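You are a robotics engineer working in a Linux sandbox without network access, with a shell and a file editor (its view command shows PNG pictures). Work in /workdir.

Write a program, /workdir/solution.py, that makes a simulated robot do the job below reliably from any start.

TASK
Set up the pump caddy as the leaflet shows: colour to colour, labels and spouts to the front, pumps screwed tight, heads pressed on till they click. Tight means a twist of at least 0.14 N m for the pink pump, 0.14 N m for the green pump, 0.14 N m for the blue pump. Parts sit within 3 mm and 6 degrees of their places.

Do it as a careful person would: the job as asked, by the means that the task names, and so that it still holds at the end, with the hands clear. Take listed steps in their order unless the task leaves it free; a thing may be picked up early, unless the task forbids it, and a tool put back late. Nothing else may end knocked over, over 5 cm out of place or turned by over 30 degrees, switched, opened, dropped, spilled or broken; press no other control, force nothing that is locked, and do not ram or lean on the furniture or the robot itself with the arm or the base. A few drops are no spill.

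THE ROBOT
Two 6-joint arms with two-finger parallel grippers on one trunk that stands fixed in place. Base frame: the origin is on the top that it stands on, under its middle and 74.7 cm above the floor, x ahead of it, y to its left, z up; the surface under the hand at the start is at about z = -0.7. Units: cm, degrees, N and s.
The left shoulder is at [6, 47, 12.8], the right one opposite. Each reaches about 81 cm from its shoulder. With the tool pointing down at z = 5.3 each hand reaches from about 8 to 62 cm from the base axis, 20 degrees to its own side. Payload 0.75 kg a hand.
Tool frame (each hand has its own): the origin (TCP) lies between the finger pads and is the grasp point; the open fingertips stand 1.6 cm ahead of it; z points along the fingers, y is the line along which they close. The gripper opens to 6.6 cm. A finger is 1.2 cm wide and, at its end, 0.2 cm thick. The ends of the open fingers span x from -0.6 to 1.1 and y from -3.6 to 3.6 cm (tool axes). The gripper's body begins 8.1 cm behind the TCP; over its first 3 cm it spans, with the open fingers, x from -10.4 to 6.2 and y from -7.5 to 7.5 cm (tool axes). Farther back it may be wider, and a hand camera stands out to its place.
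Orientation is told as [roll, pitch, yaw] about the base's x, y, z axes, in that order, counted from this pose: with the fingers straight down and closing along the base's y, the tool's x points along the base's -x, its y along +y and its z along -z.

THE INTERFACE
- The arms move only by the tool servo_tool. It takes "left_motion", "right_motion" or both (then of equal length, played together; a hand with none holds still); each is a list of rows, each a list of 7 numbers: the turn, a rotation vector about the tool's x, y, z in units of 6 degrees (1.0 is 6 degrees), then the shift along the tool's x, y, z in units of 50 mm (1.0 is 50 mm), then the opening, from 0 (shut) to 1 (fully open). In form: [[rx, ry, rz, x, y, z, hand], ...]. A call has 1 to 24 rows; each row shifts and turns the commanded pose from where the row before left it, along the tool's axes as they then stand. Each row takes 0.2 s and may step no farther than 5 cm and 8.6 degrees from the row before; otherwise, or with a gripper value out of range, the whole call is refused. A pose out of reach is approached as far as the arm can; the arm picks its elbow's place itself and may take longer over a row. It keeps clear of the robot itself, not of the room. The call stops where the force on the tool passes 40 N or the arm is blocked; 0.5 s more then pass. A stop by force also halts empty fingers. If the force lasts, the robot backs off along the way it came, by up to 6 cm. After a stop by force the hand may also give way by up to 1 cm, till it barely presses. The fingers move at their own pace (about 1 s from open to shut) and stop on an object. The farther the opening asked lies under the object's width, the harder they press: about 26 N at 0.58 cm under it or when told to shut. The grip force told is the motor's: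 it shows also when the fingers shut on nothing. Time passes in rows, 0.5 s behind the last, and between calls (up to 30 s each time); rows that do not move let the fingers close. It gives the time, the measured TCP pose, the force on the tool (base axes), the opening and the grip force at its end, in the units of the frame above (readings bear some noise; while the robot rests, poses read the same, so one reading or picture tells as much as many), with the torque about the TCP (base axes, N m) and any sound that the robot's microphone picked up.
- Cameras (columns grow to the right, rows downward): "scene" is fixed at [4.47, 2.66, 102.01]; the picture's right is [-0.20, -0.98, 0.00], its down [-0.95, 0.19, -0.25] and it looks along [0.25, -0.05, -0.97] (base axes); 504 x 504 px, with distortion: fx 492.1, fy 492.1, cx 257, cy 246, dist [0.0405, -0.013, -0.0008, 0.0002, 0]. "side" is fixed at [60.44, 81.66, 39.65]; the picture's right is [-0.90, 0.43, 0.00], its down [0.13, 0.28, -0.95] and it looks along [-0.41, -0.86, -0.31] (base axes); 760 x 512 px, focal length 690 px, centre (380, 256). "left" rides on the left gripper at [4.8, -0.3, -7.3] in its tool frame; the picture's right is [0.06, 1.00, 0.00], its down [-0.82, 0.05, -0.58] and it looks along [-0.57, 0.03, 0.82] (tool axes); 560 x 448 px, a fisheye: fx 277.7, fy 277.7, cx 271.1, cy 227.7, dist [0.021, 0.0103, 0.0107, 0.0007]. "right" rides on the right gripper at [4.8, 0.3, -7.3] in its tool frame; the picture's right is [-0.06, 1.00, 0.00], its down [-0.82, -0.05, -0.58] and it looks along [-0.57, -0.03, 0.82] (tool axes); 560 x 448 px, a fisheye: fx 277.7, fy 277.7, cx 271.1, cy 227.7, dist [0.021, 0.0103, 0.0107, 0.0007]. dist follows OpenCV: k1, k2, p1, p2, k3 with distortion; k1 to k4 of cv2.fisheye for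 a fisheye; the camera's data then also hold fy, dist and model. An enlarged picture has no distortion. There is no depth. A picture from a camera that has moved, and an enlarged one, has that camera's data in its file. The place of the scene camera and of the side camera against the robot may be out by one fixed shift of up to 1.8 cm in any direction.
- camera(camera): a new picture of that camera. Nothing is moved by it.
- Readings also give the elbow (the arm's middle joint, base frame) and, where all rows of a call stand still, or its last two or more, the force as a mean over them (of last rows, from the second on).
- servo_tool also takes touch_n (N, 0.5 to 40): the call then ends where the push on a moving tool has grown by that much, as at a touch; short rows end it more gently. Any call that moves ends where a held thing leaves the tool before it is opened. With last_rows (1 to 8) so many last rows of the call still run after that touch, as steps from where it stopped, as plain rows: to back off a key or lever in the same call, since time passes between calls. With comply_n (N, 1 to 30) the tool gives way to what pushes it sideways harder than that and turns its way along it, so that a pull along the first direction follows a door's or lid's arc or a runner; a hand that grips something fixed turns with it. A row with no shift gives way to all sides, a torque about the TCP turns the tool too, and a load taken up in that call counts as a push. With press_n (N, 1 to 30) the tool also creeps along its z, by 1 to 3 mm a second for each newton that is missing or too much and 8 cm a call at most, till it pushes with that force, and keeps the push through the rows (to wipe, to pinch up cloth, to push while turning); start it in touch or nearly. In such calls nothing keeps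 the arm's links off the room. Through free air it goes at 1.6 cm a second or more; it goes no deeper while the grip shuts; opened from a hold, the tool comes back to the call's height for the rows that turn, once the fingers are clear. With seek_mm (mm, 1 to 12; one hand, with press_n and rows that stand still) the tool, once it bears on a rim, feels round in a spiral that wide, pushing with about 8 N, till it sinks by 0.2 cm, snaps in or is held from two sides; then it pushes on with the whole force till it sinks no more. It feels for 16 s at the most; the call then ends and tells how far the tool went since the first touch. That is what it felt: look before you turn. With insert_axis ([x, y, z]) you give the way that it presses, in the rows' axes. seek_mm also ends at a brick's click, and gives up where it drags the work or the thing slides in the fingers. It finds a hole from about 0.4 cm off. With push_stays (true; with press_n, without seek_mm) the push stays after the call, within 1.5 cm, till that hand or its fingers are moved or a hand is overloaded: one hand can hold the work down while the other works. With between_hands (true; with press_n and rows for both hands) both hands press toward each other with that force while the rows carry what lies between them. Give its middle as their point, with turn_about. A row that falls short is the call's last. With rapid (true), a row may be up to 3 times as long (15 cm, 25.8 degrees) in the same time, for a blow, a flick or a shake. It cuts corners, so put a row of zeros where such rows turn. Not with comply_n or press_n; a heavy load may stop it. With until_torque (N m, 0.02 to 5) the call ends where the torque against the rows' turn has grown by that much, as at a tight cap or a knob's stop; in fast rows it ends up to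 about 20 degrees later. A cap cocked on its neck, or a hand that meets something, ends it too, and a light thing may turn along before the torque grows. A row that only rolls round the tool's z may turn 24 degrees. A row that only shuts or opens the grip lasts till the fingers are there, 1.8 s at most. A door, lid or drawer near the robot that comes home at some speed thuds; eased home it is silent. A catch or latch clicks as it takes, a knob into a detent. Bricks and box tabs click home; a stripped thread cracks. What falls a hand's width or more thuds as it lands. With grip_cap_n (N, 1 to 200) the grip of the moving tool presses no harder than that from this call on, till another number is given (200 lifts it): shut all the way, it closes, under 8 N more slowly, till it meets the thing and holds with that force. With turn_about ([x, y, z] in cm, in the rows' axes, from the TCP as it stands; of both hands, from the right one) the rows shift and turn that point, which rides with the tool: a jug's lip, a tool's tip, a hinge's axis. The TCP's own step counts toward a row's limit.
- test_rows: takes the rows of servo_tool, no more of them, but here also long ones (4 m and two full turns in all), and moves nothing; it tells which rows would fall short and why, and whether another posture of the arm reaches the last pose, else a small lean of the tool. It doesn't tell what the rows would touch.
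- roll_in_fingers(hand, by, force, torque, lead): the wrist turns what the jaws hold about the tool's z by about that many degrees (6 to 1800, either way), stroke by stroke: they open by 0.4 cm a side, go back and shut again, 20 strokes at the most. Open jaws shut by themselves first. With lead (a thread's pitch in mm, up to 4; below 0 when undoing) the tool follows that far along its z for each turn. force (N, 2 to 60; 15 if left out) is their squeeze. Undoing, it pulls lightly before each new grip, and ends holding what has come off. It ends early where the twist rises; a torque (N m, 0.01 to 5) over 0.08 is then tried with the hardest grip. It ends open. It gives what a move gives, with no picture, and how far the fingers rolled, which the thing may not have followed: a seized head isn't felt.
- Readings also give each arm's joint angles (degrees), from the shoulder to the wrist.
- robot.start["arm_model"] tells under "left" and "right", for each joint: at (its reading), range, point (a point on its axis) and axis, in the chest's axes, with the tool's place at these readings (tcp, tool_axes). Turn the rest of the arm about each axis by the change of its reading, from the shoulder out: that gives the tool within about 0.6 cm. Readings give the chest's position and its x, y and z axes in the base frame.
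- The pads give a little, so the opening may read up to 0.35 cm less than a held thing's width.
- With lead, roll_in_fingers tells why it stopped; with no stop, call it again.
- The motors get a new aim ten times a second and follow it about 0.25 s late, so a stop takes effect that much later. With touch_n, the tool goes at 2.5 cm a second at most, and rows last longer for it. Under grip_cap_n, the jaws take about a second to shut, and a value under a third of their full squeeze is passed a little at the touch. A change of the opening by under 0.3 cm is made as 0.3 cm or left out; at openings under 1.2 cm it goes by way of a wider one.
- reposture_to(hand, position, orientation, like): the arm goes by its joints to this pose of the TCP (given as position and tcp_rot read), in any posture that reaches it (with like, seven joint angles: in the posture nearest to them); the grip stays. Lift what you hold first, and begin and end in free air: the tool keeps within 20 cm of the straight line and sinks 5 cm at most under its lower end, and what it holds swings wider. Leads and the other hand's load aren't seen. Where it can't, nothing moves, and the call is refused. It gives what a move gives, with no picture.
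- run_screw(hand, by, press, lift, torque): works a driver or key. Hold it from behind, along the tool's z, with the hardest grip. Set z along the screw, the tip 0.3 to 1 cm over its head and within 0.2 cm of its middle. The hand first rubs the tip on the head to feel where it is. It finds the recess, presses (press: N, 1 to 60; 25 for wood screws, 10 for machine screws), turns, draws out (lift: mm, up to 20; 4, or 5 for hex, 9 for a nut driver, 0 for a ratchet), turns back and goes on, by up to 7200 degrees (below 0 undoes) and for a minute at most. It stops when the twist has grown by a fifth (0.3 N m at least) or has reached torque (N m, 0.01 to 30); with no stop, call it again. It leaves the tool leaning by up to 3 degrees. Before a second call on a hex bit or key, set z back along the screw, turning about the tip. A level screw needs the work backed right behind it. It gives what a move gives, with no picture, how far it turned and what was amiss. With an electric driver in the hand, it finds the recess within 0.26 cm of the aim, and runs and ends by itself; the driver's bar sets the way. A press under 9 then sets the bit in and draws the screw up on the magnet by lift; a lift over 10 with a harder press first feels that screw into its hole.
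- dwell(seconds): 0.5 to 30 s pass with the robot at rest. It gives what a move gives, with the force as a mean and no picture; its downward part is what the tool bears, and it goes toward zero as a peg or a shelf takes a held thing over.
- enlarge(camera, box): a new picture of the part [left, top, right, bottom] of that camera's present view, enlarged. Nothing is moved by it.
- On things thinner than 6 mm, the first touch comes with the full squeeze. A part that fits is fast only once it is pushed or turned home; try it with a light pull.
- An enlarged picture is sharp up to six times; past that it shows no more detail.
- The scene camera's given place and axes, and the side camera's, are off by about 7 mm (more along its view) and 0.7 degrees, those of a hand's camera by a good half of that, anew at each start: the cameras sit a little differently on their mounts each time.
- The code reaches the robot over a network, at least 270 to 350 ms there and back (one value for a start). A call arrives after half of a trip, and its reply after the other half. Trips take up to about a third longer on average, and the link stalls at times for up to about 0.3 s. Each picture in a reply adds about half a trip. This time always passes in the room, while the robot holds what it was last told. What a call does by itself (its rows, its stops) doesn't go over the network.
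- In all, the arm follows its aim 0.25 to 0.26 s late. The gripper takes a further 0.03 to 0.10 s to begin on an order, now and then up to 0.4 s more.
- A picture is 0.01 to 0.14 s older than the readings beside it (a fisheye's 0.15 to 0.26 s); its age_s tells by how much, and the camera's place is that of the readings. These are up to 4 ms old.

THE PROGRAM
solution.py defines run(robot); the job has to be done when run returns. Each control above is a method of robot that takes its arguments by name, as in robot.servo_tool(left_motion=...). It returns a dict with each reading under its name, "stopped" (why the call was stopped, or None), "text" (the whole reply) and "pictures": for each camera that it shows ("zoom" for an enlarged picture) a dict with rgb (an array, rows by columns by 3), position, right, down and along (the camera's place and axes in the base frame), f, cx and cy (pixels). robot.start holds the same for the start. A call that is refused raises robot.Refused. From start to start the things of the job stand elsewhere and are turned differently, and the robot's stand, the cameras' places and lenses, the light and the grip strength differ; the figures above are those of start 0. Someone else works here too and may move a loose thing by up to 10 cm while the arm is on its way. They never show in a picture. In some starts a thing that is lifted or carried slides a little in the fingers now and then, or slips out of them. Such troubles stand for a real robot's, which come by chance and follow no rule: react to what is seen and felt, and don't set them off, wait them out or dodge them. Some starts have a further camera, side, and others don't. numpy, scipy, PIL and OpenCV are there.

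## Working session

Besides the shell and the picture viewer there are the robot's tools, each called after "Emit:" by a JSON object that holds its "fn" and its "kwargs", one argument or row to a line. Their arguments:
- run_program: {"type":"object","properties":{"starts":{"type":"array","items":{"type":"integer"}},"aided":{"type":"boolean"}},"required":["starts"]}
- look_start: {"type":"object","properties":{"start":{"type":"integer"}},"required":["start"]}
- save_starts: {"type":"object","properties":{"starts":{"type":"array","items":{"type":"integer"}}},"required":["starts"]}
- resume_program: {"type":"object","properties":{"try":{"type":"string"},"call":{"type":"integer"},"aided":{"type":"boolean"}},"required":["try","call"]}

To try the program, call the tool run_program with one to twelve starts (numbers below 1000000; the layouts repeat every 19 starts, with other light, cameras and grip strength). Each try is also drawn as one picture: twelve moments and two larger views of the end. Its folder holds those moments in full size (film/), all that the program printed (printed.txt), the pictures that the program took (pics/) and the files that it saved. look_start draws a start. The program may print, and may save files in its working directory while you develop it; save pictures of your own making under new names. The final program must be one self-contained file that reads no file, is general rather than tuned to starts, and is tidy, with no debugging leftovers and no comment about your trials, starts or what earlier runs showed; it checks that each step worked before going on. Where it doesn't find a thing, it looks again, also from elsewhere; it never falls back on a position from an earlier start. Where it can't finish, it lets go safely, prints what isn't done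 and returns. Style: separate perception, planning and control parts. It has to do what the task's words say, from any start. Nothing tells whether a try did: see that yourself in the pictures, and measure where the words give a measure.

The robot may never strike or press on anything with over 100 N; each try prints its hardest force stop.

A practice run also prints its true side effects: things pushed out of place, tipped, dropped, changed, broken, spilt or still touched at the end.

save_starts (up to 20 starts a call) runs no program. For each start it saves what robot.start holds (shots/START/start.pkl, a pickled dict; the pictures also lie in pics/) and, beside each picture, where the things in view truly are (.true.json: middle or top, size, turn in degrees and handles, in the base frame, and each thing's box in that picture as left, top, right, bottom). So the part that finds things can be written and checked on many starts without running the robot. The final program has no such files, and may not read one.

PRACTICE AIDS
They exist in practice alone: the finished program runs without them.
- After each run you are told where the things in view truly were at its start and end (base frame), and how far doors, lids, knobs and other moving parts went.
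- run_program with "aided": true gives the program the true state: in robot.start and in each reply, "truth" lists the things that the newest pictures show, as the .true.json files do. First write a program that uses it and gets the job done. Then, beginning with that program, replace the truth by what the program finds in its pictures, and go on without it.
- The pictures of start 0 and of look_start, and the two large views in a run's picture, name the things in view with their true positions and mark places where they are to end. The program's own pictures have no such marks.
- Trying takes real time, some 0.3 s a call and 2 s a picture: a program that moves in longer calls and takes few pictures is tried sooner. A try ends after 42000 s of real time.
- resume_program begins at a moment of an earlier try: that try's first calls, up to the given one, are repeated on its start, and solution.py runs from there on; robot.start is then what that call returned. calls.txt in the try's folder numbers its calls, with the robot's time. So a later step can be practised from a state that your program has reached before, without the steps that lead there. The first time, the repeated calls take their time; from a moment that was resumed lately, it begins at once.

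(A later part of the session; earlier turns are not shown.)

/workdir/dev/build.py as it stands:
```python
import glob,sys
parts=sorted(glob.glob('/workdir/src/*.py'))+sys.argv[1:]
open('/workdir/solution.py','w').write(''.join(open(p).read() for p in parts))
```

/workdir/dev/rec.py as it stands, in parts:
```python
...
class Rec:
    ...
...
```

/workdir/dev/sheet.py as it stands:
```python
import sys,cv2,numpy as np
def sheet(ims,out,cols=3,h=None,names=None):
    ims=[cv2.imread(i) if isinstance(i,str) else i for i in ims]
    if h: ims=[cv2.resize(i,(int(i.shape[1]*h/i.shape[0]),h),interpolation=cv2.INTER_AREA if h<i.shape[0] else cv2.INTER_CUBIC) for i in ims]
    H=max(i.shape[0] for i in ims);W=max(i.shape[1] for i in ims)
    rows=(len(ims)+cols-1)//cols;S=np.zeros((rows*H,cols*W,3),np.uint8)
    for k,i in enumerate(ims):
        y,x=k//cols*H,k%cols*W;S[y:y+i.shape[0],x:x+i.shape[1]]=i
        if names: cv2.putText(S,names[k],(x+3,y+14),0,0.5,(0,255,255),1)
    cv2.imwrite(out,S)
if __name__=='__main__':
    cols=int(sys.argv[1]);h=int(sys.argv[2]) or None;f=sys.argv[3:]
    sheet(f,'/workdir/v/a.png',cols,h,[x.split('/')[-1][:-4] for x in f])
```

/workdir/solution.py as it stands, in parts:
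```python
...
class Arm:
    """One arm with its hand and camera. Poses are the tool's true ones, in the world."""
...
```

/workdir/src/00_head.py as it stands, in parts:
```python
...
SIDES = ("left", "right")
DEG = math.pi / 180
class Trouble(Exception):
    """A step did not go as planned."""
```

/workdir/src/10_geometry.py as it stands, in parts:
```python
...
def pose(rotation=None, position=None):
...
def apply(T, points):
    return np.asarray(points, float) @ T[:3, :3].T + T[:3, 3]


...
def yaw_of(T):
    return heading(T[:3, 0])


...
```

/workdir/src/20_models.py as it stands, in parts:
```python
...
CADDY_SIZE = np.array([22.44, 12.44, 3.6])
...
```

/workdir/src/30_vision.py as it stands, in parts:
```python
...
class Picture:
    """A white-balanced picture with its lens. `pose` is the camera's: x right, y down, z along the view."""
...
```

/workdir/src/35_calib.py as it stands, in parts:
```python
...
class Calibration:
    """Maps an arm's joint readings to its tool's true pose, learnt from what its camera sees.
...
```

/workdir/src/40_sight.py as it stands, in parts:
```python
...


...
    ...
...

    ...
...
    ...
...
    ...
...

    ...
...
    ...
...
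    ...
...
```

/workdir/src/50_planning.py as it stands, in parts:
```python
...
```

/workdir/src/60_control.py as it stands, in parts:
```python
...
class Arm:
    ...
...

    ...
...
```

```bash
# ======================================================================================
# Planning
# ======================================================================================

FINGER_SKIN = np.vstack([Solid(FINGER_WEDGE).skin(0.5), Solid(FINGER_KNUCKLE).skin(1.2)])
BODY_SKIN = np.vstack([solid.skin(1.8) for solid in HAND_BODY.solids])
FOREARM_RADIUS = 4.0


def finger_points(opening):
    one = FINGER_SKIN + [0, opening / 2, 0]
    return np.vstack([one, one * [1, -1, 1]])


class Space:
    """Tells how near points come to a set of things."""

    def __init__(self, things):
        placed = [(solid, thing.pose) for thing in things for solid in thing.shape.solids]
        self.middles = np.array([apply(T, solid.middle) for solid, T in placed])
        self.radii = np.array([solid.radius for solid, _ in placed])
        self.normals = [solid.normals @ T[:3, :3].T for solid, T in placed]
        self.offsets = [solid.offsets + normals @ T[:3, 3] for (solid, T), normals in zip(placed, self.normals)]

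    def clearance(self, points, limit=4.0):
        bounds = cdist(self.middles, points) - self.radii[:, None]
        for k in np.flatnonzero(bounds.min(1) < limit):
            near = points[bounds[k] < limit]
            if len(near):
                limit = min(limit, (near @ self.normals[k].T - self.offsets[k]).max(1).min())
        return limit


def strain(q):
    """How awkward a posture is for precise work; infinite where the arm should not go."""
    if q is None or not (abs(q[0]) < 120 and -95 < q[1] < 66 and 27 < q[2] < 165 and abs(q[3]) < 150
                         and 14 < q[4] < 123 and abs(q[5]) < 168):
        return math.inf
    return (max(0, 55 - q[2]) / 25) ** 2 + (max(0, 40 - q[4]) / 25) ** 2 + (q[3] / 110) ** 2 + 0.4 * (q[5] / 165) ** 4


def arm_clearance(arm, space, q, opening, load=None):
    """How near the hand, its load (points in the tool's frame) and the forearm come to things."""
    tool = arm.tool_at(q)
    points = [finger_points(opening), BODY_SKIN] + ([load] if load is not None else [])
    joints = apply(arm.calibration.base, arm.kinematics.chain(q)[1][[2, 4]])
    return min(space.clearance(apply(tool, np.vstack(points))),
               space.clearance(np.linspace(*joints, 9), 4.0 + FOREARM_RADIUS) - FOREARM_RADIUS)


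def stride(arm, start, end):
    """About how far the hand's outer parts move between two postures."""
    poses = [arm.kinematics.forward(q) for q in np.linspace(start, end, 5)]
    twists = np.array([twist_between(a, b) for a, b in zip(poses, poses[1:])])
    return np.linalg.norm(twists[:, :3], axis=1).sum(), np.linalg.norm(twists[:, 3:], axis=1).sum()


def raised(arm, q, level):
    """The posture with the tool no lower than the level, drawn towards the shoulder if need be."""
    tool = arm.tool_at(q)
    if tool[2, 3] > level - 0.5:
        return q
    inward = unit((arm.shoulder - tool[:3, 3]) * [1, 1, 0])
    for pull in range(0, 21, 2):
        higher = arm.solve(shifted(tool, Z * (level - tool[2, 3]) + inward * pull))
        if strain(higher) < math.inf:
            return higher
    return None


def plan_route(arm, world, goal, margin=2.0):
    """Postures between which the joints can move evenly to the goal without touching anything."""
    space = Space(world.obstacles(arm.held))
    load = apply(arm.hold, arm.held.shape.skin) if arm.held else None

    @functools.lru_cache(maxsize=None)
    def clearance(q):
        return arm_clearance(arm, space, np.array(q), arm.width, load)

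    ends = [(arm.tool_at(q)[:3, 3], min(margin, clearance(tuple(q)) - 0.15)) for q in (arm.q, goal)]

    def free(start, end):
        shift, turn = stride(arm, start, end)
        for q in np.linspace(start, end, 2 + int((shift + 12 * turn) / 1.5)):
            here = arm.tool_at(q)[:3, 3]
            needed = min([margin] + [gap for point, gap in ends if np.linalg.norm(here - point) < 12])
            if clearance(tuple(q)) < needed:
                return False
        return True

    lowest = min(point[2] for point, _ in ends)
    for level in np.arange(lowest, 46, 3.0):
        route = [arm.q, raised(arm, arm.q, level), raised(arm, goal, level), goal]
        if all(q is not None for q in route) and all(free(a, b) for a, b in zip(route, route[1:])):
            return [q for last, q in zip(route, route[1:]) if q is not last]
    raise Trouble(f"the {arm.side} arm has no free way")


class Leg:
    """One arm takes a part as it lies at `start` and sets it down at `end`."""

    def __init__(self, arm, grip, start, end, cost, final):
        self.arm, self.grip, self.start, self.end, self.cost, self.final = arm, grip, start, end, cost, final


class GripPlanner:
    """Chooses the arm and the grip for moving a part, by way of a free spot if no one grip will do."""

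    APPROACH = 5.0  # the straight stretch along the fingers before a grip and after letting go
    RELAY_COST = 3.0

    def __init__(self, arms, world, part):
        self.arms, self.world, self.part = arms, world, part
        self.space = Space(world.obstacles(part))
        self.own_space = Space([part.at(np.eye(4))])

    def fits(self, grip):
        """Whether the open hand slides over the part to this grip without meeting it."""
        points = np.vstack([finger_points(self.opening(grip)), BODY_SKIN])
        return all(self.own_space.clearance(apply(grip.tool, points - Z * back)) > 0.2 for back in (0, 1.5, 3))

    def opening(self, grip):
        return min(grip.width + self.part.spare, FULL_OPENING)

    def cost_at(self, arm, grip, place):
        """What it costs to take or leave the part at this pose; infinite if that cannot be done."""
        tool = place @ grip.tool
        if tool[2, 2] > -0.2:
            return math.inf
        poses = (tool, tool @ pose(position=-Z * self.APPROACH), shifted(tool, Z * self.part.lift(place)))
        postures = []
        for T in poses:
            postures.append(arm.solve(T))
            if strain(postures[-1]) == math.inf or abs(postures[-1] - postures[0]).max() > 45:
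                return math.inf
        opening = self.opening(grip)
        tips = self.space.clearance(apply(tool, finger_points(opening)))
        body = min(self.space.clearance(apply(tool, BODY_SKIN)), arm_clearance(arm, self.space, postures[1], opening) + 0.4)
        if tips < 0.1 or body < 0.8:
            return math.inf
        return 0.5 * (strain(postures[0]) + max(map(strain, postures))) + max(0, 0.5 - tips) + max(0, 2 - body)

    def best_at(self, arm, grip, place):
        """The cheapest of the equal ways in which the part can be thought turned at this pose."""
        ways = [place @ pose(rot(Z * turn)) for turn in self.part.turns]
        return min(((self.cost_at(arm, grip, way), way) for way in ways), key=lambda option: option[0])

    def options(self, place, extra_cost):
        found = []
        for arm, grip in itertools.product(self.arms, filter(self.fits, self.part.grips)):
            cost, way = self.best_at(arm, grip, place)
            if cost < math.inf:
                found.append((cost + extra_cost(arm, grip), arm, grip, way))
        return sorted(found, key=lambda option: option[0])

    def spots(self):
        """Upright poses on free parts of the work top, those with the most room first."""
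        part = self.part
        space = Space(self.world.things(part))
        found = []
        for x, y in itertools.product(np.arange(-24, 20, 4), (-16.0, -6.0, 0.0, 6.0, 12.0, 16.0)):
            if ground_level(x, y) > 0:
                continue
            for yaw in np.arange(0, part.FULL_TURN / len(part.turns), 30 * DEG):
                place = part.resting(Z, yaw, x, y, ground_level(x, y))
                points = apply(place, part.shape.skin)
                room = min(space.clearance(points), np.linalg.norm(points[:, :2] - self.world.base[:2, 3], axis=1).min() - 9)
                if room > 2.0 and abs(points[:, 1] - BOARD_FRONT).min() > 1.0:
                    found.append((0.3 * (4 - room) + 0.02 * np.linalg.norm(place[:2, 3] - part.seat[:2, 3]), place))
        return sorted(found, key=lambda spot: spot[0])

    def plan(self, setbacks):
        """The next leg of the part's way to its seat. `setbacks` counts the failures of each arm and grip."""
        part = self.part
        takes = self.options(part.pose, lambda arm, grip: 0.3 * grip.cost + setbacks.get((arm, grip), 0))
        leaves = self.options(part.seat, lambda arm, grip: grip.cost)
        legs = [Leg(arm, grip, start, end, first + last, True)
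                for first, arm, grip, start in takes for last, other, same, end in leaves
                if other is arm and same is grip and (part.upright or isinstance(part, Pump))]
        best = min(legs, key=lambda leg: leg.cost, default=None)
        if takes and leaves and not isinstance(part, Pump):
            for spot_cost, spot in self.spots():
                least = self.RELAY_COST + spot_cost + takes[0][0] + leaves[0][0]
                if best and best.cost < least + (0 if best.final else 1.0):
                    break
                onward = self.cheapest(leaves, spot)
                inward = onward and self.cheapest(takes, spot)
                if inward:
                    cost, arm, grip, start, end = inward
                    leg = Leg(arm, grip, start, end, self.RELAY_COST + spot_cost + cost + onward[0], False)
                    best = leg if not best or leg.cost < best.cost else best
        if not best:
            raise Trouble(f"no arm can bring the {part.name} to its place")
        return best

    def cheapest(self, options, place):
        """The cheapest of these options that also works at this pose."""
        best = None
        for cost, arm, grip, way in options:
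            if best and best[0] < cost:
                break
            more, turned = self.best_at(arm, grip, place)
            if more < math.inf and (not best or cost + more < best[0]):
                best = (cost + more, arm, grip, way, turned)
        return best


def aimed_view(arm, target, azimuth, slope, distance):
    """The tool's pose from which the hand camera looks at a point from that bearing and slope (0: from above)."""
    outward = np.array([math.cos(azimuth), math.sin(azimuth), 0])
    eye = target + distance * (outward * math.sin(slope) + Z * math.cos(slope))
    lean = slope - 25 * DEG
    along = -Z * math.cos(lean) - outward * math.sin(lean)
    closing = np.cross(outward, Z)
    R = np.c_[np.cross(closing, along), closing, along]
    return pose(R, eye - R @ arm.calibration.mount[:3, 3])


def plan_views(arm, world, target, slopes, distance, margin):
    """Postures from which the hand camera sees a point, each with its strain and the camera's place."""
    space, views = Space(world.obstacles()), []
    for azimuth, slope in itertools.product(np.arange(0, 360, 20) * DEG, slopes):
        tool = aimed_view(arm, target, azimuth, slope * DEG, distance)
        q = arm.solve(tool)
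        if strain(q) < math.inf and arm_clearance(arm, space, q, FULL_OPENING) > margin:
            views.append((strain(q), q, apply(tool, arm.calibration.mount[:3, 3])))
    return sorted(views, key=lambda view: view[0])
EOF
cat > src/60_control.py <<'EOF'


# ======================================================================================
# Control
# ======================================================================================

class Friction:
    """Each joint stops short of its aim: by `centre` plus or minus `half`, as it was moving. Both are tracked."""

    def __init__(self):
        self.state = np.c_[np.zeros(6), [0.17, 0.95, 0.5, 0.15, 0.25, 0.2]]
        self.covariance = np.array([np.diag([0.6, 0.1 + 0.15 * half]) ** 2 for half in self.state[:, 1]])

    def lead(self, ways):
        return self.state[:, 0] + ways * self.state[:, 1]

    def learn(self, ways, lags, travel):
        self.covariance[:, 0, 0] += 0.04 ** 2 + min(0.01 * travel, 0.3) ** 2
        for joint in np.flatnonzero(ways):
            h, P = np.array([1, ways[joint]]), self.covariance[joint]
            gain = P @ h / (h @ P @ h + 0.12 ** 2)
            self.state[joint] += gain * np.clip(lags[joint] - h @ self.state[joint], -1.2, 1.2)
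            self.covariance[joint] = P - np.outer(gain, h @ P)
        self.state[:, 1] = np.clip(self.state[:, 1], 0.05, 1.8)


def told_tool(reply, side):
    turn = Rotation.from_euler("xyz", reply[side + "_tcp_rot"], degrees=True).as_matrix()
    return pose(turn @ FINGERS_DOWN, reply[side + "_position"])


class Arm:
    """One arm with its hand and camera. Poses are the tool's true ones, in the world."""

    ROW_SHIFT, ROW_TURN, ROWS = 4.8, 8.3 * DEG, 24

    def __init__(self, robot, side):
        self.robot, self.side = robot, side
        self.kinematics = Kinematics(robot.start, side)
        self.told_mount = inverse(told_tool(robot.start, side)) @ Picture(robot.start["pictures"][side]).told
        self.calibration = Calibration(self.kinematics, np.eye(4), self.told_mount)
        self.friction = Friction()
        self.aim = told_tool(robot.start, side)  # where the motors are told to put the tool, in the base frame
        self.aim_known = False
        self.opening = FULL_OPENING
        self.correction = np.eye(4)  # from the calibrated pose to the one that the last picture showed
        self.held, self.hold = None, None  # the part in the fingers and its pose in the tool's frame
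        self.read(robot.start)

    def read(self, reply):
        self.reply = reply
        q = np.array(reply[self.side + "_joint angles"])[Kinematics.JOINTS]
        self.q = self.kinematics.refine(q, told_tool(reply, self.side))
        self.width = reply[self.side + "_width"]
        self.force = self.calibration.base[:3, :3] @ reply[self.side + "_contact_force"]
        return reply["stopped"] if "stopped" in reply else None

    def tool_at(self, q):
        return self.correction @ self.calibration.tool(q)

    @property
    def tool(self):
        return self.tool_at(self.q)

    @property
    def load(self):
        """The pose of the held part."""
        return self.tool @ self.hold

    @property
    def shoulder(self):
        return apply(self.calibration.base, self.kinematics.shoulder)

    def solve(self, target):
        return self.calibration.solve(inverse(self.correction) @ target)

    def reset_aim(self):
        """Makes the motors' aim known again; to be done in free air."""
        turn = Rotation.from_matrix(self.aim[:3, :3] @ FINGERS_DOWN).as_euler("xyz", degrees=True)
        try:
            self.read(self.robot.reposture_to(hand=self.side, position=self.aim[:3, 3].tolist(), orientation=turn.tolist()))
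            self.aim_known = True
        except self.robot.Refused:
            pass

    def send(self, aims, **options):
        """Plays aims of the tool in the base frame, one a row where they are near enough. Tells why it stopped."""
        steps, last = [], self.aim
        for end in aims:
            twist = twist_between(last, end)
            count = math.ceil(max(np.linalg.norm(twist[:3]) / self.ROW_SHIFT,
                                  np.linalg.norm(twist[3:]) / self.ROW_TURN, 1e-6))
            steps += [nudged(last, twist * (k + 1) / count) for k in range(count)]
            last = end
        for first in range(0, len(steps), self.ROWS):
            batch = [self.aim] + steps[first:first + self.ROWS]
            moves = [inverse(a) @ b for a, b in zip(batch, batch[1:])]
            rows = [[*(rot_vector(T[:3, :3]) / (6 * DEG)).tolist(), *(T[:3, 3] / 5).tolist(),
                     float(self.opening / FULL_OPENING)] for T in moves]
            stopped = self.read(self.robot.servo_tool(**{self.side + "_motion": rows}, **options))
            self.aim = batch[-1]
            if stopped:
                self.aim, self.aim_known = self.aim_after_stop(batch, stopped), False
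                return stopped
        return None

    def aim_after_stop(self, batch, stopped):
        """After a touch the aim lies on the rows' line as far as the tool got; else it is the measured pose."""
        here = self.kinematics.forward(self.q)
        row = re.search(r"row (\d+)", stopped)
        if "row's line" not in stopped or not row:
            return here
        moving = [k for k in range(1, min(int(row.group(1)), len(batch) - 1) + 1)
                  if np.linalg.norm(batch[k][:3, 3] - batch[k - 1][:3, 3]) > 1e-4]
        if not moving:
            return batch[0]
        start, end = batch[moving[-1] - 1], batch[moving[-1]]
        way = unit(end[:3, 3] - start[:3, 3])
        return shifted(end, way * (way @ (here[:3, 3] - end[:3, 3])))

    def follow(self, path, free=True, **options):
        """Leads the joints along a path, one posture a row, each ahead by what its friction takes."""
        aims, ways, turned_at, start = [], np.zeros(6), self.q.copy(), self.q
        for q in path:
            moved = q - turned_at
            ways = np.where(abs(moved) > 0.05, np.sign(moved), ways)
            turned_at = np.where((abs(moved) > 0.05) | (moved * ways > 0), q, turned_at)
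            aims.append(q + self.friction.lead(ways))
        stopped = self.send([self.kinematics.forward(q) for q in aims + aims[-1:] * 2], **options)
        if free and not stopped:
            self.friction.learn(ways, aims[-1] - self.q, abs(self.q - start).max())
        return stopped

    def travel(self, route):
        """Moves the joints evenly from posture to posture, easing off at each."""
        if not self.aim_known:
            self.reset_aim()
        path, last, pace = [], self.q, 0.7 if self.held else 0.95
        for q in route:
            shift, turn = stride(self, last, q)
            rows = max(shift / self.ROW_SHIFT, turn / self.ROW_TURN) / pace
            speeds = np.minimum(np.minimum(np.arange(1, rows + 3), np.arange(1, rows + 3)[::-1]), 2.5)
            path += [last + (q - last) * share for share in np.cumsum(speeds) / speeds.sum()]
            last = q
        if self.follow(path):
            raise Trouble(f"the {self.side} arm met something on its way")

    def straight(self, target, step):
        """Postures that lead the tool straight to the target, `step` apart."""
        start = self.tool
        twist = twist_between(start, target)
        count = math.ceil(max(np.linalg.norm(twist[:3]), 15 * np.linalg.norm(twist[3:]), 1e-6) / step)
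        path = [self.solve(nudged(start, twist * (k + 1) / count)) for k in range(count)]
        if any(q is None or np.any(q < self.kinematics.limits[:, 0]) or np.any(q > self.kinematics.limits[:, 1])
               for q in path) or abs(np.diff([self.q] + path, axis=0)).max() > 25:
            raise Trouble(f"the {self.side} arm cannot reach there")
        return path

    def move(self, target, step=1.2):
        if self.follow(self.straight(target, step)):
            raise Trouble(f"the {self.side} hand met something")

    def feel(self, target, force, step=0.4):
        """Moves straight towards the target until the push has grown by the force. Tells whether it has."""
        return bool(self.follow(self.straight(target, step), free=False, touch_n=force))

    def settle(self, target, point=(0, 0, 0), shift=0.05, turn=0.4 * DEG, tries=4):
        """Corrects the last small error, as it shows sideways at a point of the tool's frame."""
        for _ in range(tries):
            miss = apply(target, point) - apply(self.tool, point)
            if np.linalg.norm(miss * [1, 1, 0.3]) < shift and np.linalg.norm(twist_between(self.tool, target)[3:]) < turn:
                break
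            self.move(target)

    def set_opening(self, opening, **options):
        self.opening = float(np.clip(opening, 0, FULL_OPENING))
        self.send([self.aim], **options)
EOF
sed -i 's/^import math$/import math\nimport re/' src/00_head.py
cat > src/40_sight.py <<'EOF'


# ======================================================================================
# Perception: the scene camera
# ======================================================================================

def resting_spread(part, place, shift, turn_deg, loose=1.0):
    """The covariance of a part's pose as it rests on something; `loose` scales its height and tilt."""
    tilt = (0.5 if tilt_of(place) < 25 * DEG else 3.0) * loose
    return spread([shift, shift, 0.4 * loose], [tilt, tilt, turn_deg])


def nearest_turn(part, place, like):
    """Of the poses that look the same as `place`, the one turned most like `like`."""
    twist = (inverse(place) @ like)[:3, :3]
    turn = math.atan2(twist[1, 0] - twist[0, 1], twist[0, 0] + twist[1, 1])
    return place @ pose(rot(Z * (round(turn / part.period) * part.period if part.period else turn)))


def face_colours(picture, bottle, things):
    """For each side of a bottle, from the front round to the right: +1 a label, -1 plain, 0 not seen."""
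    eye, verdicts = picture.pose[:3, 3], np.zeros(4)
    patch = np.array([[x, -BOTTLE_WIDTH / 2, z] for x in np.linspace(-1.2, 1.2, 5) for z in np.linspace(3.2, 6.0, 6)])
    for k in range(4):
        side = bottle.pose @ pose(rot(Z * k * math.pi / 2))
        points = apply(side, patch)
        pixels = picture.project(points)
        shown = picture.shows(pixels) & (unit(eye - points) @ -side[:3, 1] > 0.2)
        if shown.any():
            shown[shown] = ~hidden(eye, points[shown], things)
        if shown.sum() >= 8 and np.sqrt(np.linalg.eigvalsh(np.cov(pixels[shown].T))[0]) > 1.5:
            coloured = picture.sample(picture.mask(bottle.colour), pixels[shown]).mean()
            verdicts[k] = 1 if coloured < 0.55 else -1 if coloured > 0.85 else 0
    return verdicts


class SceneCamera:
    """Finds the caddy and the parts from above."""

    def __init__(self, robot):
        self.robot = robot
        self.world, self.picture, self.raw = None, None, None
        self.placing = np.eye(4)  # from the camera's told pose to its true pose in the world
        self.board_saturation = None

    def shoot(self):
        self.raw = self.robot.camera(camera="scene")["pictures"]["scene"]
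        self.picture = Picture(self.raw)
        self.picture.pose = self.placing @ self.picture.told
        return self.picture

    def enlarge(self, points, border):
        """An enlarged picture of these points, with the same white as the whole one."""
        whole = self.picture
        pixels = whole.project(points)
        half = np.ptp(pixels, axis=0).max() / 2 + border * whole.f[0] / whole.pose[2, 3]
        half = np.clip(half, whole.size.min() / 12, whole.size.min() / 2 - 1)
        middle = np.clip((pixels.min(0) + pixels.max(0)) / 2, half, whole.size - 1 - half)
        box = [int(round(value)) for value in (*(middle - half), *(middle + half))]
        data = self.robot.enlarge(camera="scene", box=box)["pictures"]["zoom"]
        same = whole.rgb[box[1]:box[3], box[0]:box[2]].mean((0, 1))
        picture = Picture(data, data["rgb"].mean((0, 1)) / same)
        picture.pose = self.placing @ picture.told
        return picture

    def find_caddy(self):
        """Sets up the world about the caddy. Gives None if no caddy shows."""
        self.placing = np.eye(4)
        whole = self.shoot()
        for closer in (False, True):
            self.placing, whole.pose = np.eye(4), whole.told
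            view = self.enlarge(box_corners((15, 45), (-25, 25), (0,)), 3) if closer else whole
            for place, order in caddy_guesses(view, 0.0)[:3]:
                caddy = Thing("caddy", caddy_shape(order), np.eye(4))
                self.placing = inverse(place)
                whole.pose = self.placing @ whole.told
                near = self.enlarge(caddy.shape.vertices, 3)
                fit = Fit(near, [caddy], spread(2.0, [0.7, 0.7, 3.0]), reaches=(14, 8, 4, 2.5))
                if fit.support["caddy"] > 0.55:
                    self.placing = near.pose @ inverse(near.told)
                    whole.pose = self.placing @ whole.told
                    round_it = whole.project(oblong(0, 0, 0, *CADDY_SIZE[:2] + 5, 3))
                    self.board_saturation = float(np.median(whole.sample(whole.hsv[..., 1], round_it)))
                    self.world = World(order, self.placing)
                    return self.world
        return None

    def search(self, picture, part):
        others = [t for t in self.world.things(part) if t is not self.world.rack]
        return Search(picture, part, others, picture.pose[2, 3], self.board_saturation)

    def still_there(self, part):
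        if part.pose is None:
            return False
        score, place = self.search(self.picture, part).match(part.pose, 4)
        return score > 0.62 and np.linalg.norm(place[:3, 3] - part.pose[:3, 3]) < 0.7

    def find(self, part, near):
        """Searches the last picture for a loose part, likelier close to the point `near`, and checks it enlarged."""
        def merit(match):
            return match[0] - 0.003 * np.linalg.norm(match[1][:2, 3] - near[:2])

        best, looked_at = None, []
        for _, guess in sorted(self.search(self.picture, part).candidates(), key=merit, reverse=True)[:5]:
            middle = apply(guess, part.middle)
            if any(np.linalg.norm(middle - point) < 4 for point in looked_at):
                continue
            looked_at.append(middle)
            picture = self.enlarge(apply(guess, part.shape.vertices), 3)
            for score, place in self.search(picture, part).candidates()[:3]:
                others = [t.at(seen=False) for t in self.world.things(part)]
                fit = Fit(picture, [part.at(place, resting_spread(part, place, 0.5, 8))] + others, reaches=(10, 6, 3))
                worth = merit((0.5 * (score + fit.support[part.name]), place))
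                log(part.name, "cand %.2f sup %.2f" % (score, fit.support[part.name]), place[:3, 3])
                if score > 0.55 and (not best or worth > best[0]):
                    best = worth, fit.poses[part.name], picture
            if best and best[0] > 0.68:
                break
        if not best or best[0] < 0.45:
            part.pose = None
            return False
        part.pose = best[1]
        if isinstance(part, Bottle):
            part.faces = face_colours(best[2], part, self.world.things(part))
        return True

    def survey(self):
        """Brings the poses of the loose parts up to date."""
        self.shoot()
        world = self.world
        loose = [p for p in (*world.bottles, *world.heads, *world.pumps, world.trough) if not p.seated]
        moved = [(p, np.zeros(3) if p.pose is None else p.pose[:3, 3]) for p in loose if not self.still_there(p)]
        for part, _ in moved:
            part.pose = None
        for part, near in moved:
            self.find(part, near)
        if world.rack is None:
            world.add_rack()


# ======================================================================================
# Perception: the hand cameras
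# ======================================================================================

class HandCamera:
    """Measures, from close by, where its hand truly is and how the parts lie."""

    def __init__(self, robot, arm, world):
        self.robot, self.arm, self.world = robot, arm, world
        self.white, self.picture = None, None

    def shoot(self):
        arm = self.arm
        data = self.robot.camera(camera=arm.side)["pictures"][arm.side]
        self.picture = Picture(data, self.white)
        arm.q = arm.kinematics.refine(arm.q, self.picture.told @ inverse(arm.told_mount))
        self.picture.pose = arm.tool @ arm.calibration.mount
        return self.picture

    def riders(self):
        arm = self.arm
        fingers = Thing("fingers", fingers_shape(round(arm.width, 1)), arm.tool, seen=False)
        return [fingers] + ([arm.held.at(arm.load, seen=False)] if arm.held else [])

    def scenery(self, *without):
        return [t.at(seen=False) for t in self.world.things(self.arm.held, *without)]

    def fix_hand(self):
        """Corrects the hand's pose by the caddy in the last picture. Tells whether enough of the caddy showed."""
        arm, picture, caddy = self.arm, self.picture, self.world.caddy
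        doubt = arm.calibration.camera_spread(arm.q)
        blur = picture.f[0] * (np.sqrt(np.trace(doubt[3:, 3:])) + np.sqrt(np.trace(doubt[:3, :3])) / 25)
        reaches = [r for r in (45, 30, 20, 12) if r < 2.5 * blur] + [6, 3, 2]
        before = picture.pose
        fit = Fit(picture, [caddy.at()] + self.scenery(caddy), doubt, reaches, riders=self.riders())
        log("fix", arm.side, "sup %.2f n %d" % (fit.support["caddy"], fit.count["caddy"]), fmt(twist_between(before, picture.pose)), reaches[0])
        keep_picture(picture, fit)
        if fit.support["caddy"] < 0.6 or fit.count["caddy"] < 40:
            picture.pose = before
            return False
        seen_alone = np.linalg.inv(fit.weight - 0.99 * fit.prior_weight)
        arm.calibration.add_sighting(arm.q, picture.pose, seen_alone)
        arm.correction = picture.pose @ inverse(arm.calibration.camera(arm.q)[0])
        return True

    def fix_mount(self):
        """Finds the camera's place on the hand from the open fingers in the last picture."""
        arm, picture = self.arm, self.picture
        seen_from, picture.pose = picture.pose, arm.calibration.mount
        fingers = Thing("fingers", fingers_shape(round(arm.width, 2)), np.eye(4))
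        fit = Fit(picture, [fingers], spread(0.3, 0.35), reaches=(14, 8, 4, 2))
        log("mount", "sup %.2f" % fit.support["fingers"], fmt(twist_between(arm.told_mount, picture.pose)))
        if fit.support["fingers"] > 0.6:
            arm.calibration.add_mount_sighting(picture.pose, fit.spreads["camera"] + spread(0.03, 0.05))
        picture.pose = seen_from

    def measure(self, part, place, doubt, reaches):
        """Fits a part to the last picture. Gives its pose and the share of its edges that were met."""
        others = [t for t in self.scenery(part) + self.riders() if t.name != part.name]
        fit = Fit(self.picture, [part.at(place, doubt)] + others, None, reaches, spacing=4.0)
        log("measure", part.name, "sup %.2f n %d" % (fit.support[part.name], fit.count[part.name]), fmt(twist_between(place, fit.poses[part.name])))
        keep_picture(self.picture, fit)
        return fit.poses[part.name], fit.support[part.name] if fit.count[part.name] > 12 else 0.0
EOF
cat > dev/rec.py <<'EOF'

import pickle
class Rec:
    def __init__(s,robot): s.r=robot; s.start=robot.start; s.Refused=robot.Refused; s.log=[('start',{},dict(robot.start))]; s.truth={}; s.note(robot.start); globals()['REC']=s
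    def note(s,o):
        for t in o.get('truth') or []: s.truth[t['name']]=t
    def __getattr__(s,n):
        def f(**k):
            o=getattr(s.r,n)(**k); s.log.append((n,k,dict(o))); s.note(o); return o
        return f
    def save(s): pickle.dump(s.log,open('log.pkl','wb')); pickle.dump(KEPT,open('kept.pkl','wb'))
np.set_printoptions(precision=2,suppress=True,linewidth=190,floatmode='fixed',sign=' ')
def rpy2R(rpy): return Rotation.from_euler('xyz',rpy,degrees=True).as_matrix()@FINGERS_DOWN
def fmt(tw): return str(tw/np.r_[1,1,1,DEG,DEG,DEG])
KEPT=[]; REC=None; LOGFILE=open('log.txt','w')
def log(*a):
    print('[%d]'%(len(REC.log)-1) if REC else '',*a,file=LOGFILE,flush=True)
def keep_picture(p,fit):
    marks=[]
    for thing,points,normals,targets,sure,trust in fit.matches:
        marks.append(np.c_[p.project(apply(thing.pose,points)),fit.misses(thing,points,normals,targets),sure])
    KEPT.append(dict(call=len(REC.log)-1 if REC else 0,told=p.told,pose=p.pose,white=p.white,marks=np.vstack(marks) if marks else np.zeros((0,4)),things=[(t.name,t.pose,t.seen) for t in fit.things]))
EOF
grep -n "log\|keep_picture" src/*.py | wc -l
```

```text
6
```

```bash
cd /workdir && cat > dev/t12.py <<'EOF'
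from dv import *
for r in ('005_start17','005_start36'):
    L=pickle.load(open(f'../runs/{r}/log.pkl','rb'))
    for h in SIDES:
        W=np.array([Picture(o['pictures'][h]).white for n,k,o in L if n=='camera' and k['camera']==h])
        print(r,h,W.mean(0),W[:,1].min(),W[:,1].max(),(W/W[:,1:2]).std(0)*100, Picture(L[0][2]['pictures'][h]).white)
EOF
cd dev; python3 t12.py; cd ..
cat > src/70_task.py <<'EOF'


# ======================================================================================
# The job
# ======================================================================================

PARKED = np.array([-24.0, -25.0, 105.0, 0.0, 100.0, -24.0])  # each arm beside its own shoulder, out of the view


class Job:
    def __init__(self, robot):
        self.robot = robot
        self.arms = [Arm(robot, side) for side in SIDES]
        self.scene = SceneCamera(robot)
        self.world, self.eyes = None, {}

    def go(self, arm, goal, margin=2.0):
        arm.travel(plan_route(arm, self.world, goal, margin))

    def park(self, arm):
        if abs(arm.q - PARKED).max() > 8:
            self.go(arm, PARKED)
        arm.correction = np.eye(4)

    def prepare(self):
        for arm in self.arms:
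            arm.travel([raised(arm, arm.q, 26), PARKED])
        self.world = self.scene.find_caddy()
        if self.world is None:
            raise Trouble("the caddy is not to be seen")
        for arm in self.arms:
            arm.calibration = Calibration(arm.kinematics, self.world.base, arm.told_mount)
            self.eyes[arm] = HandCamera(self.robot, arm, self.world)
        self.scene.survey()
        for arm in self.arms:
            self.calibrate(arm)
            self.park(arm)

    def calibrate(self, arm):
        """Looks at the caddy from postures as unlike as may be, to learn how the arm's readings err."""
        eye, used, good = self.eyes[arm], [], 0
        while good < 4 and len(used) < 8:
            first = good == 0
            views = plan_views(arm, self.world, CADDY_SIZE * Z, (15, 30) if first else (10, 28, 45),
                               27 if first else 21, 4.5 if first else 2.5)
            if not views:
                break
            q = max(views, key=lambda view: min([np.linalg.norm(view[1] - q) for q in used] + [90]) - 30 * view[0])[1]
            used.append(q)
            self.go(arm, q, 4.0 if first else 2.0)
            log("view", arm.side, q, len(views))
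            picture = eye.shoot()
            if first:
                eye.fix_mount()
                picture.pose = arm.tool @ arm.calibration.mount
            if eye.fix_hand():
                good += 1
                eye.white = picture.white if eye.white is None else eye.white
        log("calib", arm.calibration.values[:12], arm.calibration.values[12:18], arm.calibration.values[18:])
        if good < 2:
            raise Trouble(f"the {arm.side} hand's camera does not make out the caddy")
EOF
cat > dev/exp_shapes.py <<'EOF'
def run(robot):
    rb=Rec(robot)
    try:
        job=Job(rb); job.prepare(); W=job.world
        for p in W.parts: log(p.name,None if p.pose is None else (p.pose[:3,3],round(yaw_of(p.pose)/DEG)),getattr(p,'faces',''))
        for arm,parts in zip(job.arms,([W.trough,*W.bottles[:2]],[W.trough,W.heads[0],W.heads[1],W.pumps[0],W.pumps[2]])):
            eye=job.eyes[arm]
            for part in parts:
                used=[]; mid=apply(part.pose,part.middle)
                for k in range(4):
                    views=plan_views(arm,W,mid,[(10,25),(40,55),(65,75,55),(25,40,55)][k],17 if part.kind in('bottle','trough') else 14,1.5)
                    if not views: continue
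                    s,q,e=max(views,key=lambda v:min([np.linalg.norm(v[2]-u) for u in used]+[15])-3*v[0]); used.append(e)
                    try: job.go(arm,q)
                    except Trouble as t: log(t); continue
                    eye.shoot(); eye.fix_hand()
                    P,sup=eye.measure(part,part.pose,resting_spread(part,part.pose,0.5,5),(14,8,4,2))
                    if sup>0.5: part.pose=P
            job.park(arm)
    finally: rb.save()
EOF
python3 dev/build.py dev/rec.py dev/exp_shapes.py
```

```text
005_start17 left [ 213.61  205.86  184.11] 179.0 230.0 [ 0.60  0.00  0.85] [ 216.00  208.00  187.00]
005_start17 right [ 228.32  215.93  192.14] 190.0 243.0 [ 0.71  0.00  0.59] [ 222.00  207.00  184.00]
005_start36 left [ 245.64  238.54  209.11] 216.0 251.0 [ 1.11  0.00  1.37] [ 247.00  239.00  209.00]
005_start36 right [ 249.07  247.57  226.21] 232.0 255.0 [ 0.91  0.00  2.65] [ 255.00  255.00  240.00]
```

Emit:
{"fn": "run_program", "kwargs": {
  "starts": [0,4],
  "aided": true
}}

```text
start 0: the program crashed; ended at 21 s after 17 calls; force stops 0; side effects: none; picture: runs/009_start0/film.png
truly, at the start (base frame, cm): pink shampoo bottle middle [31.1, 24.8, 5.4], turned -28.0 degrees; green conditioner bottle middle [39.6, 11.2, 5.4], turned -67.0 degrees; blue body wash bottle middle [42.5, 31.8, 2.6], turned 99.0 degrees; drip trough middle [43.8, -5.8, 1.2], turned -99.0 degrees; pink pump middle [22.7, -28.5, 6.4], turned -99.0 degrees; pink pump head middle [29.3, -21.4, 1.3], turned -99.0 degrees; green pump middle [36.5, -30.5, 6.4], turned -99.0 degrees; green pump head middle [22.4, -20.3, 1.3], turned -99.0 degrees; blue pump middle [29.6, -29.5, 6.4], turned -99.0 degrees; blue pump head middle [36.2, -22.4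, 1.3], turned -99.0 degrees; pump caddy middle [29.4, -3.7, 2.0], turned -99.0 degrees; caddy work board middle [45.2, -6.1, 3.9], turned -99.0 degrees; caddy leaflet middle [62.8, -2.6, 13.4], turned -99.0 degrees; orange coupling middle [37.5, 37.3, 1.0], turned -106.0 degrees; green coupling middle [28.2, 38.7, 1.0], turned -106.0 degrees; inlet block middle [54.4, 38.6, 4.1], turned -99.0 degrees
truly, at the end (base frame, cm): pink shampoo bottle middle [31.1, 24.8, 5.4], turned -28.0 degrees; green conditioner bottle middle [39.6, 11.2, 5.4], turned -67.0 degrees; blue body wash bottle middle [42.5, 31.8, 2.6], turned 99.0 degrees; drip trough middle [43.8, -5.8, 1.2], turned -99.0 degrees; pink pump middle [22.7, -28.5, 6.4], turned -99.0 degrees; pink pump head middle [29.3, -21.4, 1.3], turned -99.0 degrees; green pump middle [36.5, -30.5, 6.4], turned -99.0 degrees; green pump head middle [22.4, -20.3, 1.3], turned -99.0 degrees; blue pump middle [29.6, -29.5, 6.4], turned -99.0 degrees; blue pump head middle [36.2, -22.4, 1.3], turned -99.0 degrees; blue pyjama shorts middle [24.1, -64.5, 2.6], its own corners (two of the hem, then the upper outer ends) [[22.4, -69.0, -0.6], [34.1, -70.2, -0.6], [37.1, -59.6, -0.3], [22.7, -54.9, -0.4]], the middle of its top edge [32.0, -63.5, -0.6], 19% lying open; blue coupling middle [33.7, 43.9, 1.0], turned -106.0 degrees; green coupling middle [28.2, 38.7, 1.0], turned -106.0 degrees; pink coupling middle [43.0, 42.5, 1.0], turned -106.0 degrees; orange coupling middle [37.5, 37.3, 1.0], turned -106.0 degrees; dosing pump middle [56.4, 60.5, 5.6], turned -99.0 degrees
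Traceback (most recent call last):
  File "solution.py", line 1718, in run
    job=Job(rb); job.prepare(); W=job.world
                 ~~~~~~~~~~~^^
  File "solution.py", line 1667, in prepare
    self.calibrate(arm)
    ~~~~~~~~~~~~~~^^^^^
  File "solution.py", line 1692, in calibrate
    raise Trouble(f"the {arm.side} hand's camera does not make out the caddy")
<run_path>.Trouble: the left hand's camera does not make out the caddy

start 4: the program crashed; ended at 23 s after 19 calls; force stops 0; side effects: none; picture: runs/009_start4/film.png
truly, at the start (base frame, cm): pink shampoo bottle middle [44.1, 30.8, 6.0], turned -133.0 degrees; green conditioner bottle middle [23.8, 29.1, 6.0], turned -144.0 degrees; blue body wash bottle middle [41.2, 16.8, 6.0], turned 163.0 degrees; drip trough middle [45.6, -3.9, 1.8], turned 132.0 degrees; pink pump middle [29.4, -25.3, 7.0], turned -87.0 degrees; pink pump head middle [34.2, -18.8, 1.9], turned 12.0 degrees; green pump middle [43.4, -24.5, 7.0], turned -87.0 degrees; green pump head middle [27.5, -17.4, 1.9], turned -87.0 degrees; blue pump middle [36.4, -24.9, 7.0], turned -87.0 degrees; blue pump head middle [41.5, -16.6, 1.9], turned -87.0 degrees; pump caddy middle [31.1, 0.3, 2.6], turned -87.0 degrees; caddy work board middle [47.0, 1.2, 4.5], turned -87.0 degrees; caddy leaflet middle [63.6, 8.1, 14.0], turned -87.0 degrees; orange coupling middle [30.7, 42.1, 1.6], turned -95.0 degrees; green coupling middle [21.3, 41.6, 1.6], turned -95.0 degrees; blue pyjama shorts middle [38.0, -60.3, 3.2], its own corners (two of the hem, then the upper outer ends) [[37.2, -65.1, 0.0], [49.0, -63.9, 0.0], [49.8, -52.9, 0.3], [34.7, -51.2, 0.2]], the middle of its top edge [45.5, -57.7, 0.0], 19% lying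 open
truly, at the end (base frame, cm): pink shampoo bottle middle [44.1, 30.8, 6.0], turned -133.0 degrees; green conditioner bottle middle [23.8, 29.1, 6.0], turned -144.0 degrees; blue body wash bottle middle [41.2, 16.8, 6.0], turned 163.0 degrees; drip trough middle [45.6, -3.9, 1.8], turned 132.0 degrees; pink pump middle [29.4, -25.3, 7.0], turned -87.0 degrees; pink pump head middle [34.2, -18.8, 1.9], turned 12.0 degrees; green pump middle [43.4, -24.5, 7.0], turned -87.0 degrees; green pump head middle [27.5, -17.4, 1.9], turned -87.0 degrees; blue pump middle [36.4, -24.9, 7.0], turned -87.0 degrees; blue pump head middle [41.5, -16.6, 1.9], turned -87.0 degrees; blue coupling middle [25.7, 47.9, 1.6], turned -95.0 degrees; blue pyjama shorts middle [38.0, -60.3, 3.2], its own corners (two of the hem, then the upper outer ends) [[37.2, -65.1, 0.0], [49.0, -63.9, 0.0], [49.8, -52.9, 0.3], [34.7, -51.2, 0.2]], the middle of its top edge [45.5, -57.7, 0.0], 19% lying open; pink coupling middle [35.1, 48.4, 1.6], turned -95.0 degrees; orange coupling middle [30.7, 42.1, 1.6], turned -95.0 degrees; green coupling middle [21.3, 41.6, 1.6], turned -95.0 degrees; dosing pump middle [44.6, 68.7, 6.2], turned -87.0 degrees
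Traceback (most recent call last):
  File "solution.py", line 1718, in run
    job=Job(rb); job.prepare(); W=job.world
                 ~~~~~~~~~~~^^
  File "solution.py", line 1667, in prepare
    self.calibrate(arm)
    ~~~~~~~~~~~~~~^^^^^
  File "solution.py", line 1692, in calibrate
    raise Trouble(f"the {arm.side} hand's camera does not make out the caddy")
<run_path>.Trouble: the left hand's camera does not make out the caddy
```

```bash
cd /workdir && cat runs/009_start0/log.txt runs/009_start4/log.txt; wc -l solution.py; grep -n "^class Arm" solution.py
```

```text
[8] pink bottle cand 0.75 sup 0.58 [-28.49  -2.46   0.00]
[8] pink bottle cand 0.54 sup 0.13 [-25.39  -3.42   2.45]
[9] green bottle cand 0.74 sup 0.56 [-16.26   8.03   0.00]
[9] green bottle cand 0.55 sup 0.31 [-14.83   5.78   2.45]
[10] blue bottle cand 0.90 sup 0.54 [-32.10   9.35   2.45]
[10] blue bottle cand 0.71 sup 0.09 [-37.14   6.32   0.00]
[11] pink head cand 0.88 sup 0.90 [ 17.54   4.08   0.00]
[12] green head cand 0.85 sup 0.96 [17.59 -2.92  0.00]
[13] blue head cand 0.85 sup 0.83 [ 17.56  11.13   0.00]
[14] pink pump cand 0.91 sup 0.67 [25.52 -2.91  8.40]
[14] pink pump cand 0.85 sup 0.16 [28.66 -0.70  1.56]
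[15] green pump cand 0.91 sup 0.72 [ 25.48  11.07   8.40]
[15] green pump cand 0.86 sup 0.17 [ 28.44  14.61   1.56]
[16] blue pump cand 0.90 sup 0.73 [ 25.49   4.10   8.40]
[16] blue pump cand 0.86 sup 0.14 [ 28.61   6.92   1.56]
[17] trough cand 0.79 sup 0.85 [  0.03  14.67   0.00]
[17] calib [ 0.00  0.00  0.00  0.00  0.00  0.00  0.00  0.00  0.00  0.00  0.00  0.00] [ 0.00  0.00  0.00  0.00  0.00  0.00] [ 0.00  0.00  0.00  0.00  0.00  0.00]
[8] pink bottle cand 0.87 sup 0.58 [-29.57  14.67   0.00]
[8] pink bottle cand 0.75 sup 0.15 [-27.64  12.73   2.45]
[9] green bottle cand 0.87 sup 0.67 [-29.07  -5.57   0.00]
[9] green bottle cand 0.64 sup 0.31 [-32.86  -0.20   2.45]
[10] blue bottle cand 0.85 sup 0.44 [-15.94  11.27   0.00]
[10] blue bottle cand 0.67 sup 0.17 [-16.60   8.46   2.45]
[11] pink head cand 0.87 sup 0.93 [ 17.93   2.04   0.00]
[11] pink head cand 0.54 sup 0.21 [ 28.05   0.07   0.00]
[12] green head cand 0.85 sup 0.86 [17.50 -2.94  0.00]
[13] blue head cand 0.84 sup 0.90 [ 17.55  11.02   0.00]
[14] pink pump cand 0.92 sup 0.64 [25.52 -2.89  8.40]
[14] pink pump cand 0.87 sup 0.17 [29.20 -0.06  1.56]
[15] green pump cand 0.79 sup 0.72 [ 25.45  11.16   8.40]
[15] green pump cand 0.78 sup 0.26 [ 29.04  15.01   1.56]
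[16] green pump cand 0.78 sup 0.18 [-42.03  -8.50   1.56]
[16] green pump cand 0.44 sup 0.10 [-39.14  -9.30   8.40]
[17] green pump cand 0.79 sup 0.75 [ 25.47  11.14   8.40]
[17] green pump cand 0.78 sup 0.26 [ 28.93  15.12   1.56]
[18] blue pump cand 0.91 sup 0.77 [ 25.49   4.08   8.40]
[18] blue pump cand 0.88 sup 0.22 [ 29.19   7.48   1.56]
[19] trough cand 0.80 sup 0.72 [  4.95  14.56   0.00]
[19] calib [ 0.00  0.00  0.00  0.00  0.00  0.00  0.00  0.00  0.00  0.00  0.00  0.00] [ 0.00  0.00  0.00  0.00  0.00  0.00] [ 0.00  0.00  0.00  0.00  0.00  0.00]
1734 solution.py
1486:class Arm:
```

```bash
cd /workdir && wc -l src/* && sed -i 's/27 if first else 21, 4.5 if first else 2.5/27 if first else 21, 3.9 if first else 2.5/; s/self.go(arm, q, 4.0 if first else 2.0)/self.go(arm, q, 3.5 if first else 2.0)/' src/70_task.py && python3 dev/build.py dev/rec.py dev/exp_shapes.py
```

```text
   30 src/00_head.py
  148 src/10_geometry.py
  211 src/20_models.py
  147 src/25_parts.py
  266 src/30_vision.py
  132 src/32_search.py
   88 src/35_calib.py
  203 src/40_sight.py
  229 src/50_planning.py
  177 src/60_control.py
   61 src/70_task.py
 1692 total
```

Emit:
{"fn": "run_program", "kwargs": {
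  "starts": [0,4],
  "aided": true
}}

```text
start 0: the program ran to its end; ended at 309 s after 120 calls; force stops 0; side effects: none; picture: runs/010_start0/film.png
truly, at the start (base frame, cm): pink shampoo bottle middle [31.1, 24.8, 5.4], turned -28.0 degrees; green conditioner bottle middle [39.6, 11.2, 5.4], turned -67.0 degrees; blue body wash bottle middle [42.5, 31.8, 2.6], turned 99.0 degrees; drip trough middle [43.8, -5.8, 1.2], turned -99.0 degrees; pink pump middle [22.7, -28.5, 6.4], turned -99.0 degrees; pink pump head middle [29.3, -21.4, 1.3], turned -99.0 degrees; green pump middle [36.5, -30.5, 6.4], turned -99.0 degrees; green pump head middle [22.4, -20.3, 1.3], turned -99.0 degrees; blue pump middle [29.6, -29.5, 6.4], turned -99.0 degrees; blue pump head middle [36.2, -22.4, 1.3], turned -99.0 degrees; pump caddy middle [29.4, -3.7, 2.0], turned -99.0 degrees; caddy work board middle [45.2, -6.1, 3.9], turned -99.0 degrees; caddy leaflet middle [62.8, -2.6, 13.4], turned -99.0 degrees; orange coupling middle [37.5, 37.3, 1.0], turned -106.0 degrees; green coupling middle [28.2, 38.7, 1.0], turned -106.0 degrees; inlet block middle [54.4, 38.6, 4.1], turned -99.0 degrees
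truly, at the end (base frame, cm): pink shampoo bottle middle [31.1, 24.8, 5.4], turned -28.0 degrees; green conditioner bottle middle [39.6, 11.2, 5.4], turned -67.0 degrees; blue body wash bottle middle [42.5, 31.8, 2.6], turned 99.0 degrees; drip trough middle [43.8, -5.8, 1.2], turned -99.0 degrees; pink pump middle [22.7, -28.5, 6.4], turned -99.0 degrees; pink pump head middle [29.3, -21.4, 1.3], turned -99.0 degrees; green pump middle [36.5, -30.5, 6.4], turned -99.0 degrees; green pump head middle [22.4, -20.3, 1.3], turned -99.0 degrees; blue pump middle [29.6, -29.5, 6.4], turned -99.0 degrees; blue pump head middle [36.2, -22.4, 1.3], turned -99.0 degrees; blue pyjama shorts middle [24.1, -64.5, 2.6], its own corners (two of the hem, then the upper outer ends) [[22.4, -69.0, -0.6], [34.1, -70.2, -0.6], [37.1, -59.6, -0.3], [22.7, -54.9, -0.4]], the middle of its top edge [32.0, -63.5, -0.6], 19% lying open; blue coupling middle [33.7, 43.9, 1.0], turned -106.0 degrees; green coupling middle [28.2, 38.7, 1.0], turned -106.0 degrees; pink coupling middle [43.0, 42.5, 1.0], turned -106.0 degrees; orange coupling middle [37.5, 37.3, 1.0], turned -106.0 degrees; dosing pump middle [56.4, 60.5, 5.6], turned -99.0 degrees

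start 4: the program ran to its end; ended at 320 s after 118 calls; force stops 0; side effects: none; picture: runs/010_start4/film.png
truly, at the start (base frame, cm): pink shampoo bottle middle [44.1, 30.8, 6.0], turned -133.0 degrees; green conditioner bottle middle [23.8, 29.1, 6.0], turned -144.0 degrees; blue body wash bottle middle [41.2, 16.8, 6.0], turned 163.0 degrees; drip trough middle [45.6, -3.9, 1.8], turned 132.0 degrees; pink pump middle [29.4, -25.3, 7.0], turned -87.0 degrees; pink pump head middle [34.2, -18.8, 1.9], turned 12.0 degrees; green pump middle [43.4, -24.5, 7.0], turned -87.0 degrees; green pump head middle [27.5, -17.4, 1.9], turned -87.0 degrees; blue pump middle [36.4, -24.9, 7.0], turned -87.0 degrees; blue pump head middle [41.5, -16.6, 1.9], turned -87.0 degrees; pump caddy middle [31.1, 0.3, 2.6], turned -87.0 degrees; caddy work board middle [47.0, 1.2, 4.5], turned -87.0 degrees; caddy leaflet middle [63.6, 8.1, 14.0], turned -87.0 degrees; orange coupling middle [30.7, 42.1, 1.6], turned -95.0 degrees; green coupling middle [21.3, 41.6, 1.6], turned -95.0 degrees; blue pyjama shorts middle [38.0, -60.3, 3.2], its own corners (two of the hem, then the upper outer ends) [[37.2, -65.1, 0.0], [49.0, -63.9, 0.0], [49.8, -52.9, 0.3], [34.7, -51.2, 0.2]], the middle of its top edge [45.5, -57.7, 0.0], 19% lying open
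truly, at the end (base frame, cm): pink shampoo bottle middle [44.1, 30.8, 6.0], turned -133.0 degrees; green conditioner bottle middle [23.8, 29.1, 6.0], turned -144.0 degrees; blue body wash bottle middle [41.2, 16.8, 6.0], turned 163.0 degrees; drip trough middle [48.5, -1.9, 1.8], turned 109.0 degrees; pink pump middle [29.4, -25.3, 7.0], turned -87.0 degrees; pink pump head middle [41.9, -23.5, 1.9], turned 34.0 degrees; green pump middle [43.4, -24.5, 7.0], turned -87.0 degrees; green pump head middle [27.5, -17.4, 1.9], turned -87.0 degrees; blue pump middle [36.4, -24.9, 7.0], turned -87.0 degrees; blue pump head middle [41.5, -16.6, 1.9], turned -87.0 degrees; blue coupling middle [25.7, 47.9, 1.6], turned -95.0 degrees; blue pyjama shorts middle [38.0, -60.3, 3.2], its own corners (two of the hem, then the upper outer ends) [[37.2, -65.1, 0.0], [49.0, -63.9, 0.0], [49.8, -52.9, 0.3], [34.7, -51.2, 0.2]], the middle of its top edge [45.5, -57.7, 0.0], 19% lying open; pink coupling middle [35.1, 48.4, 1.6], turned -95.0 degrees; orange coupling middle [30.7, 42.1, 1.6], turned -95.0 degrees; green coupling middle [21.3, 41.6, 1.6], turned -95.0 degrees; dosing pump middle [44.6, 68.7, 6.2], turned -87.0 degrees
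```

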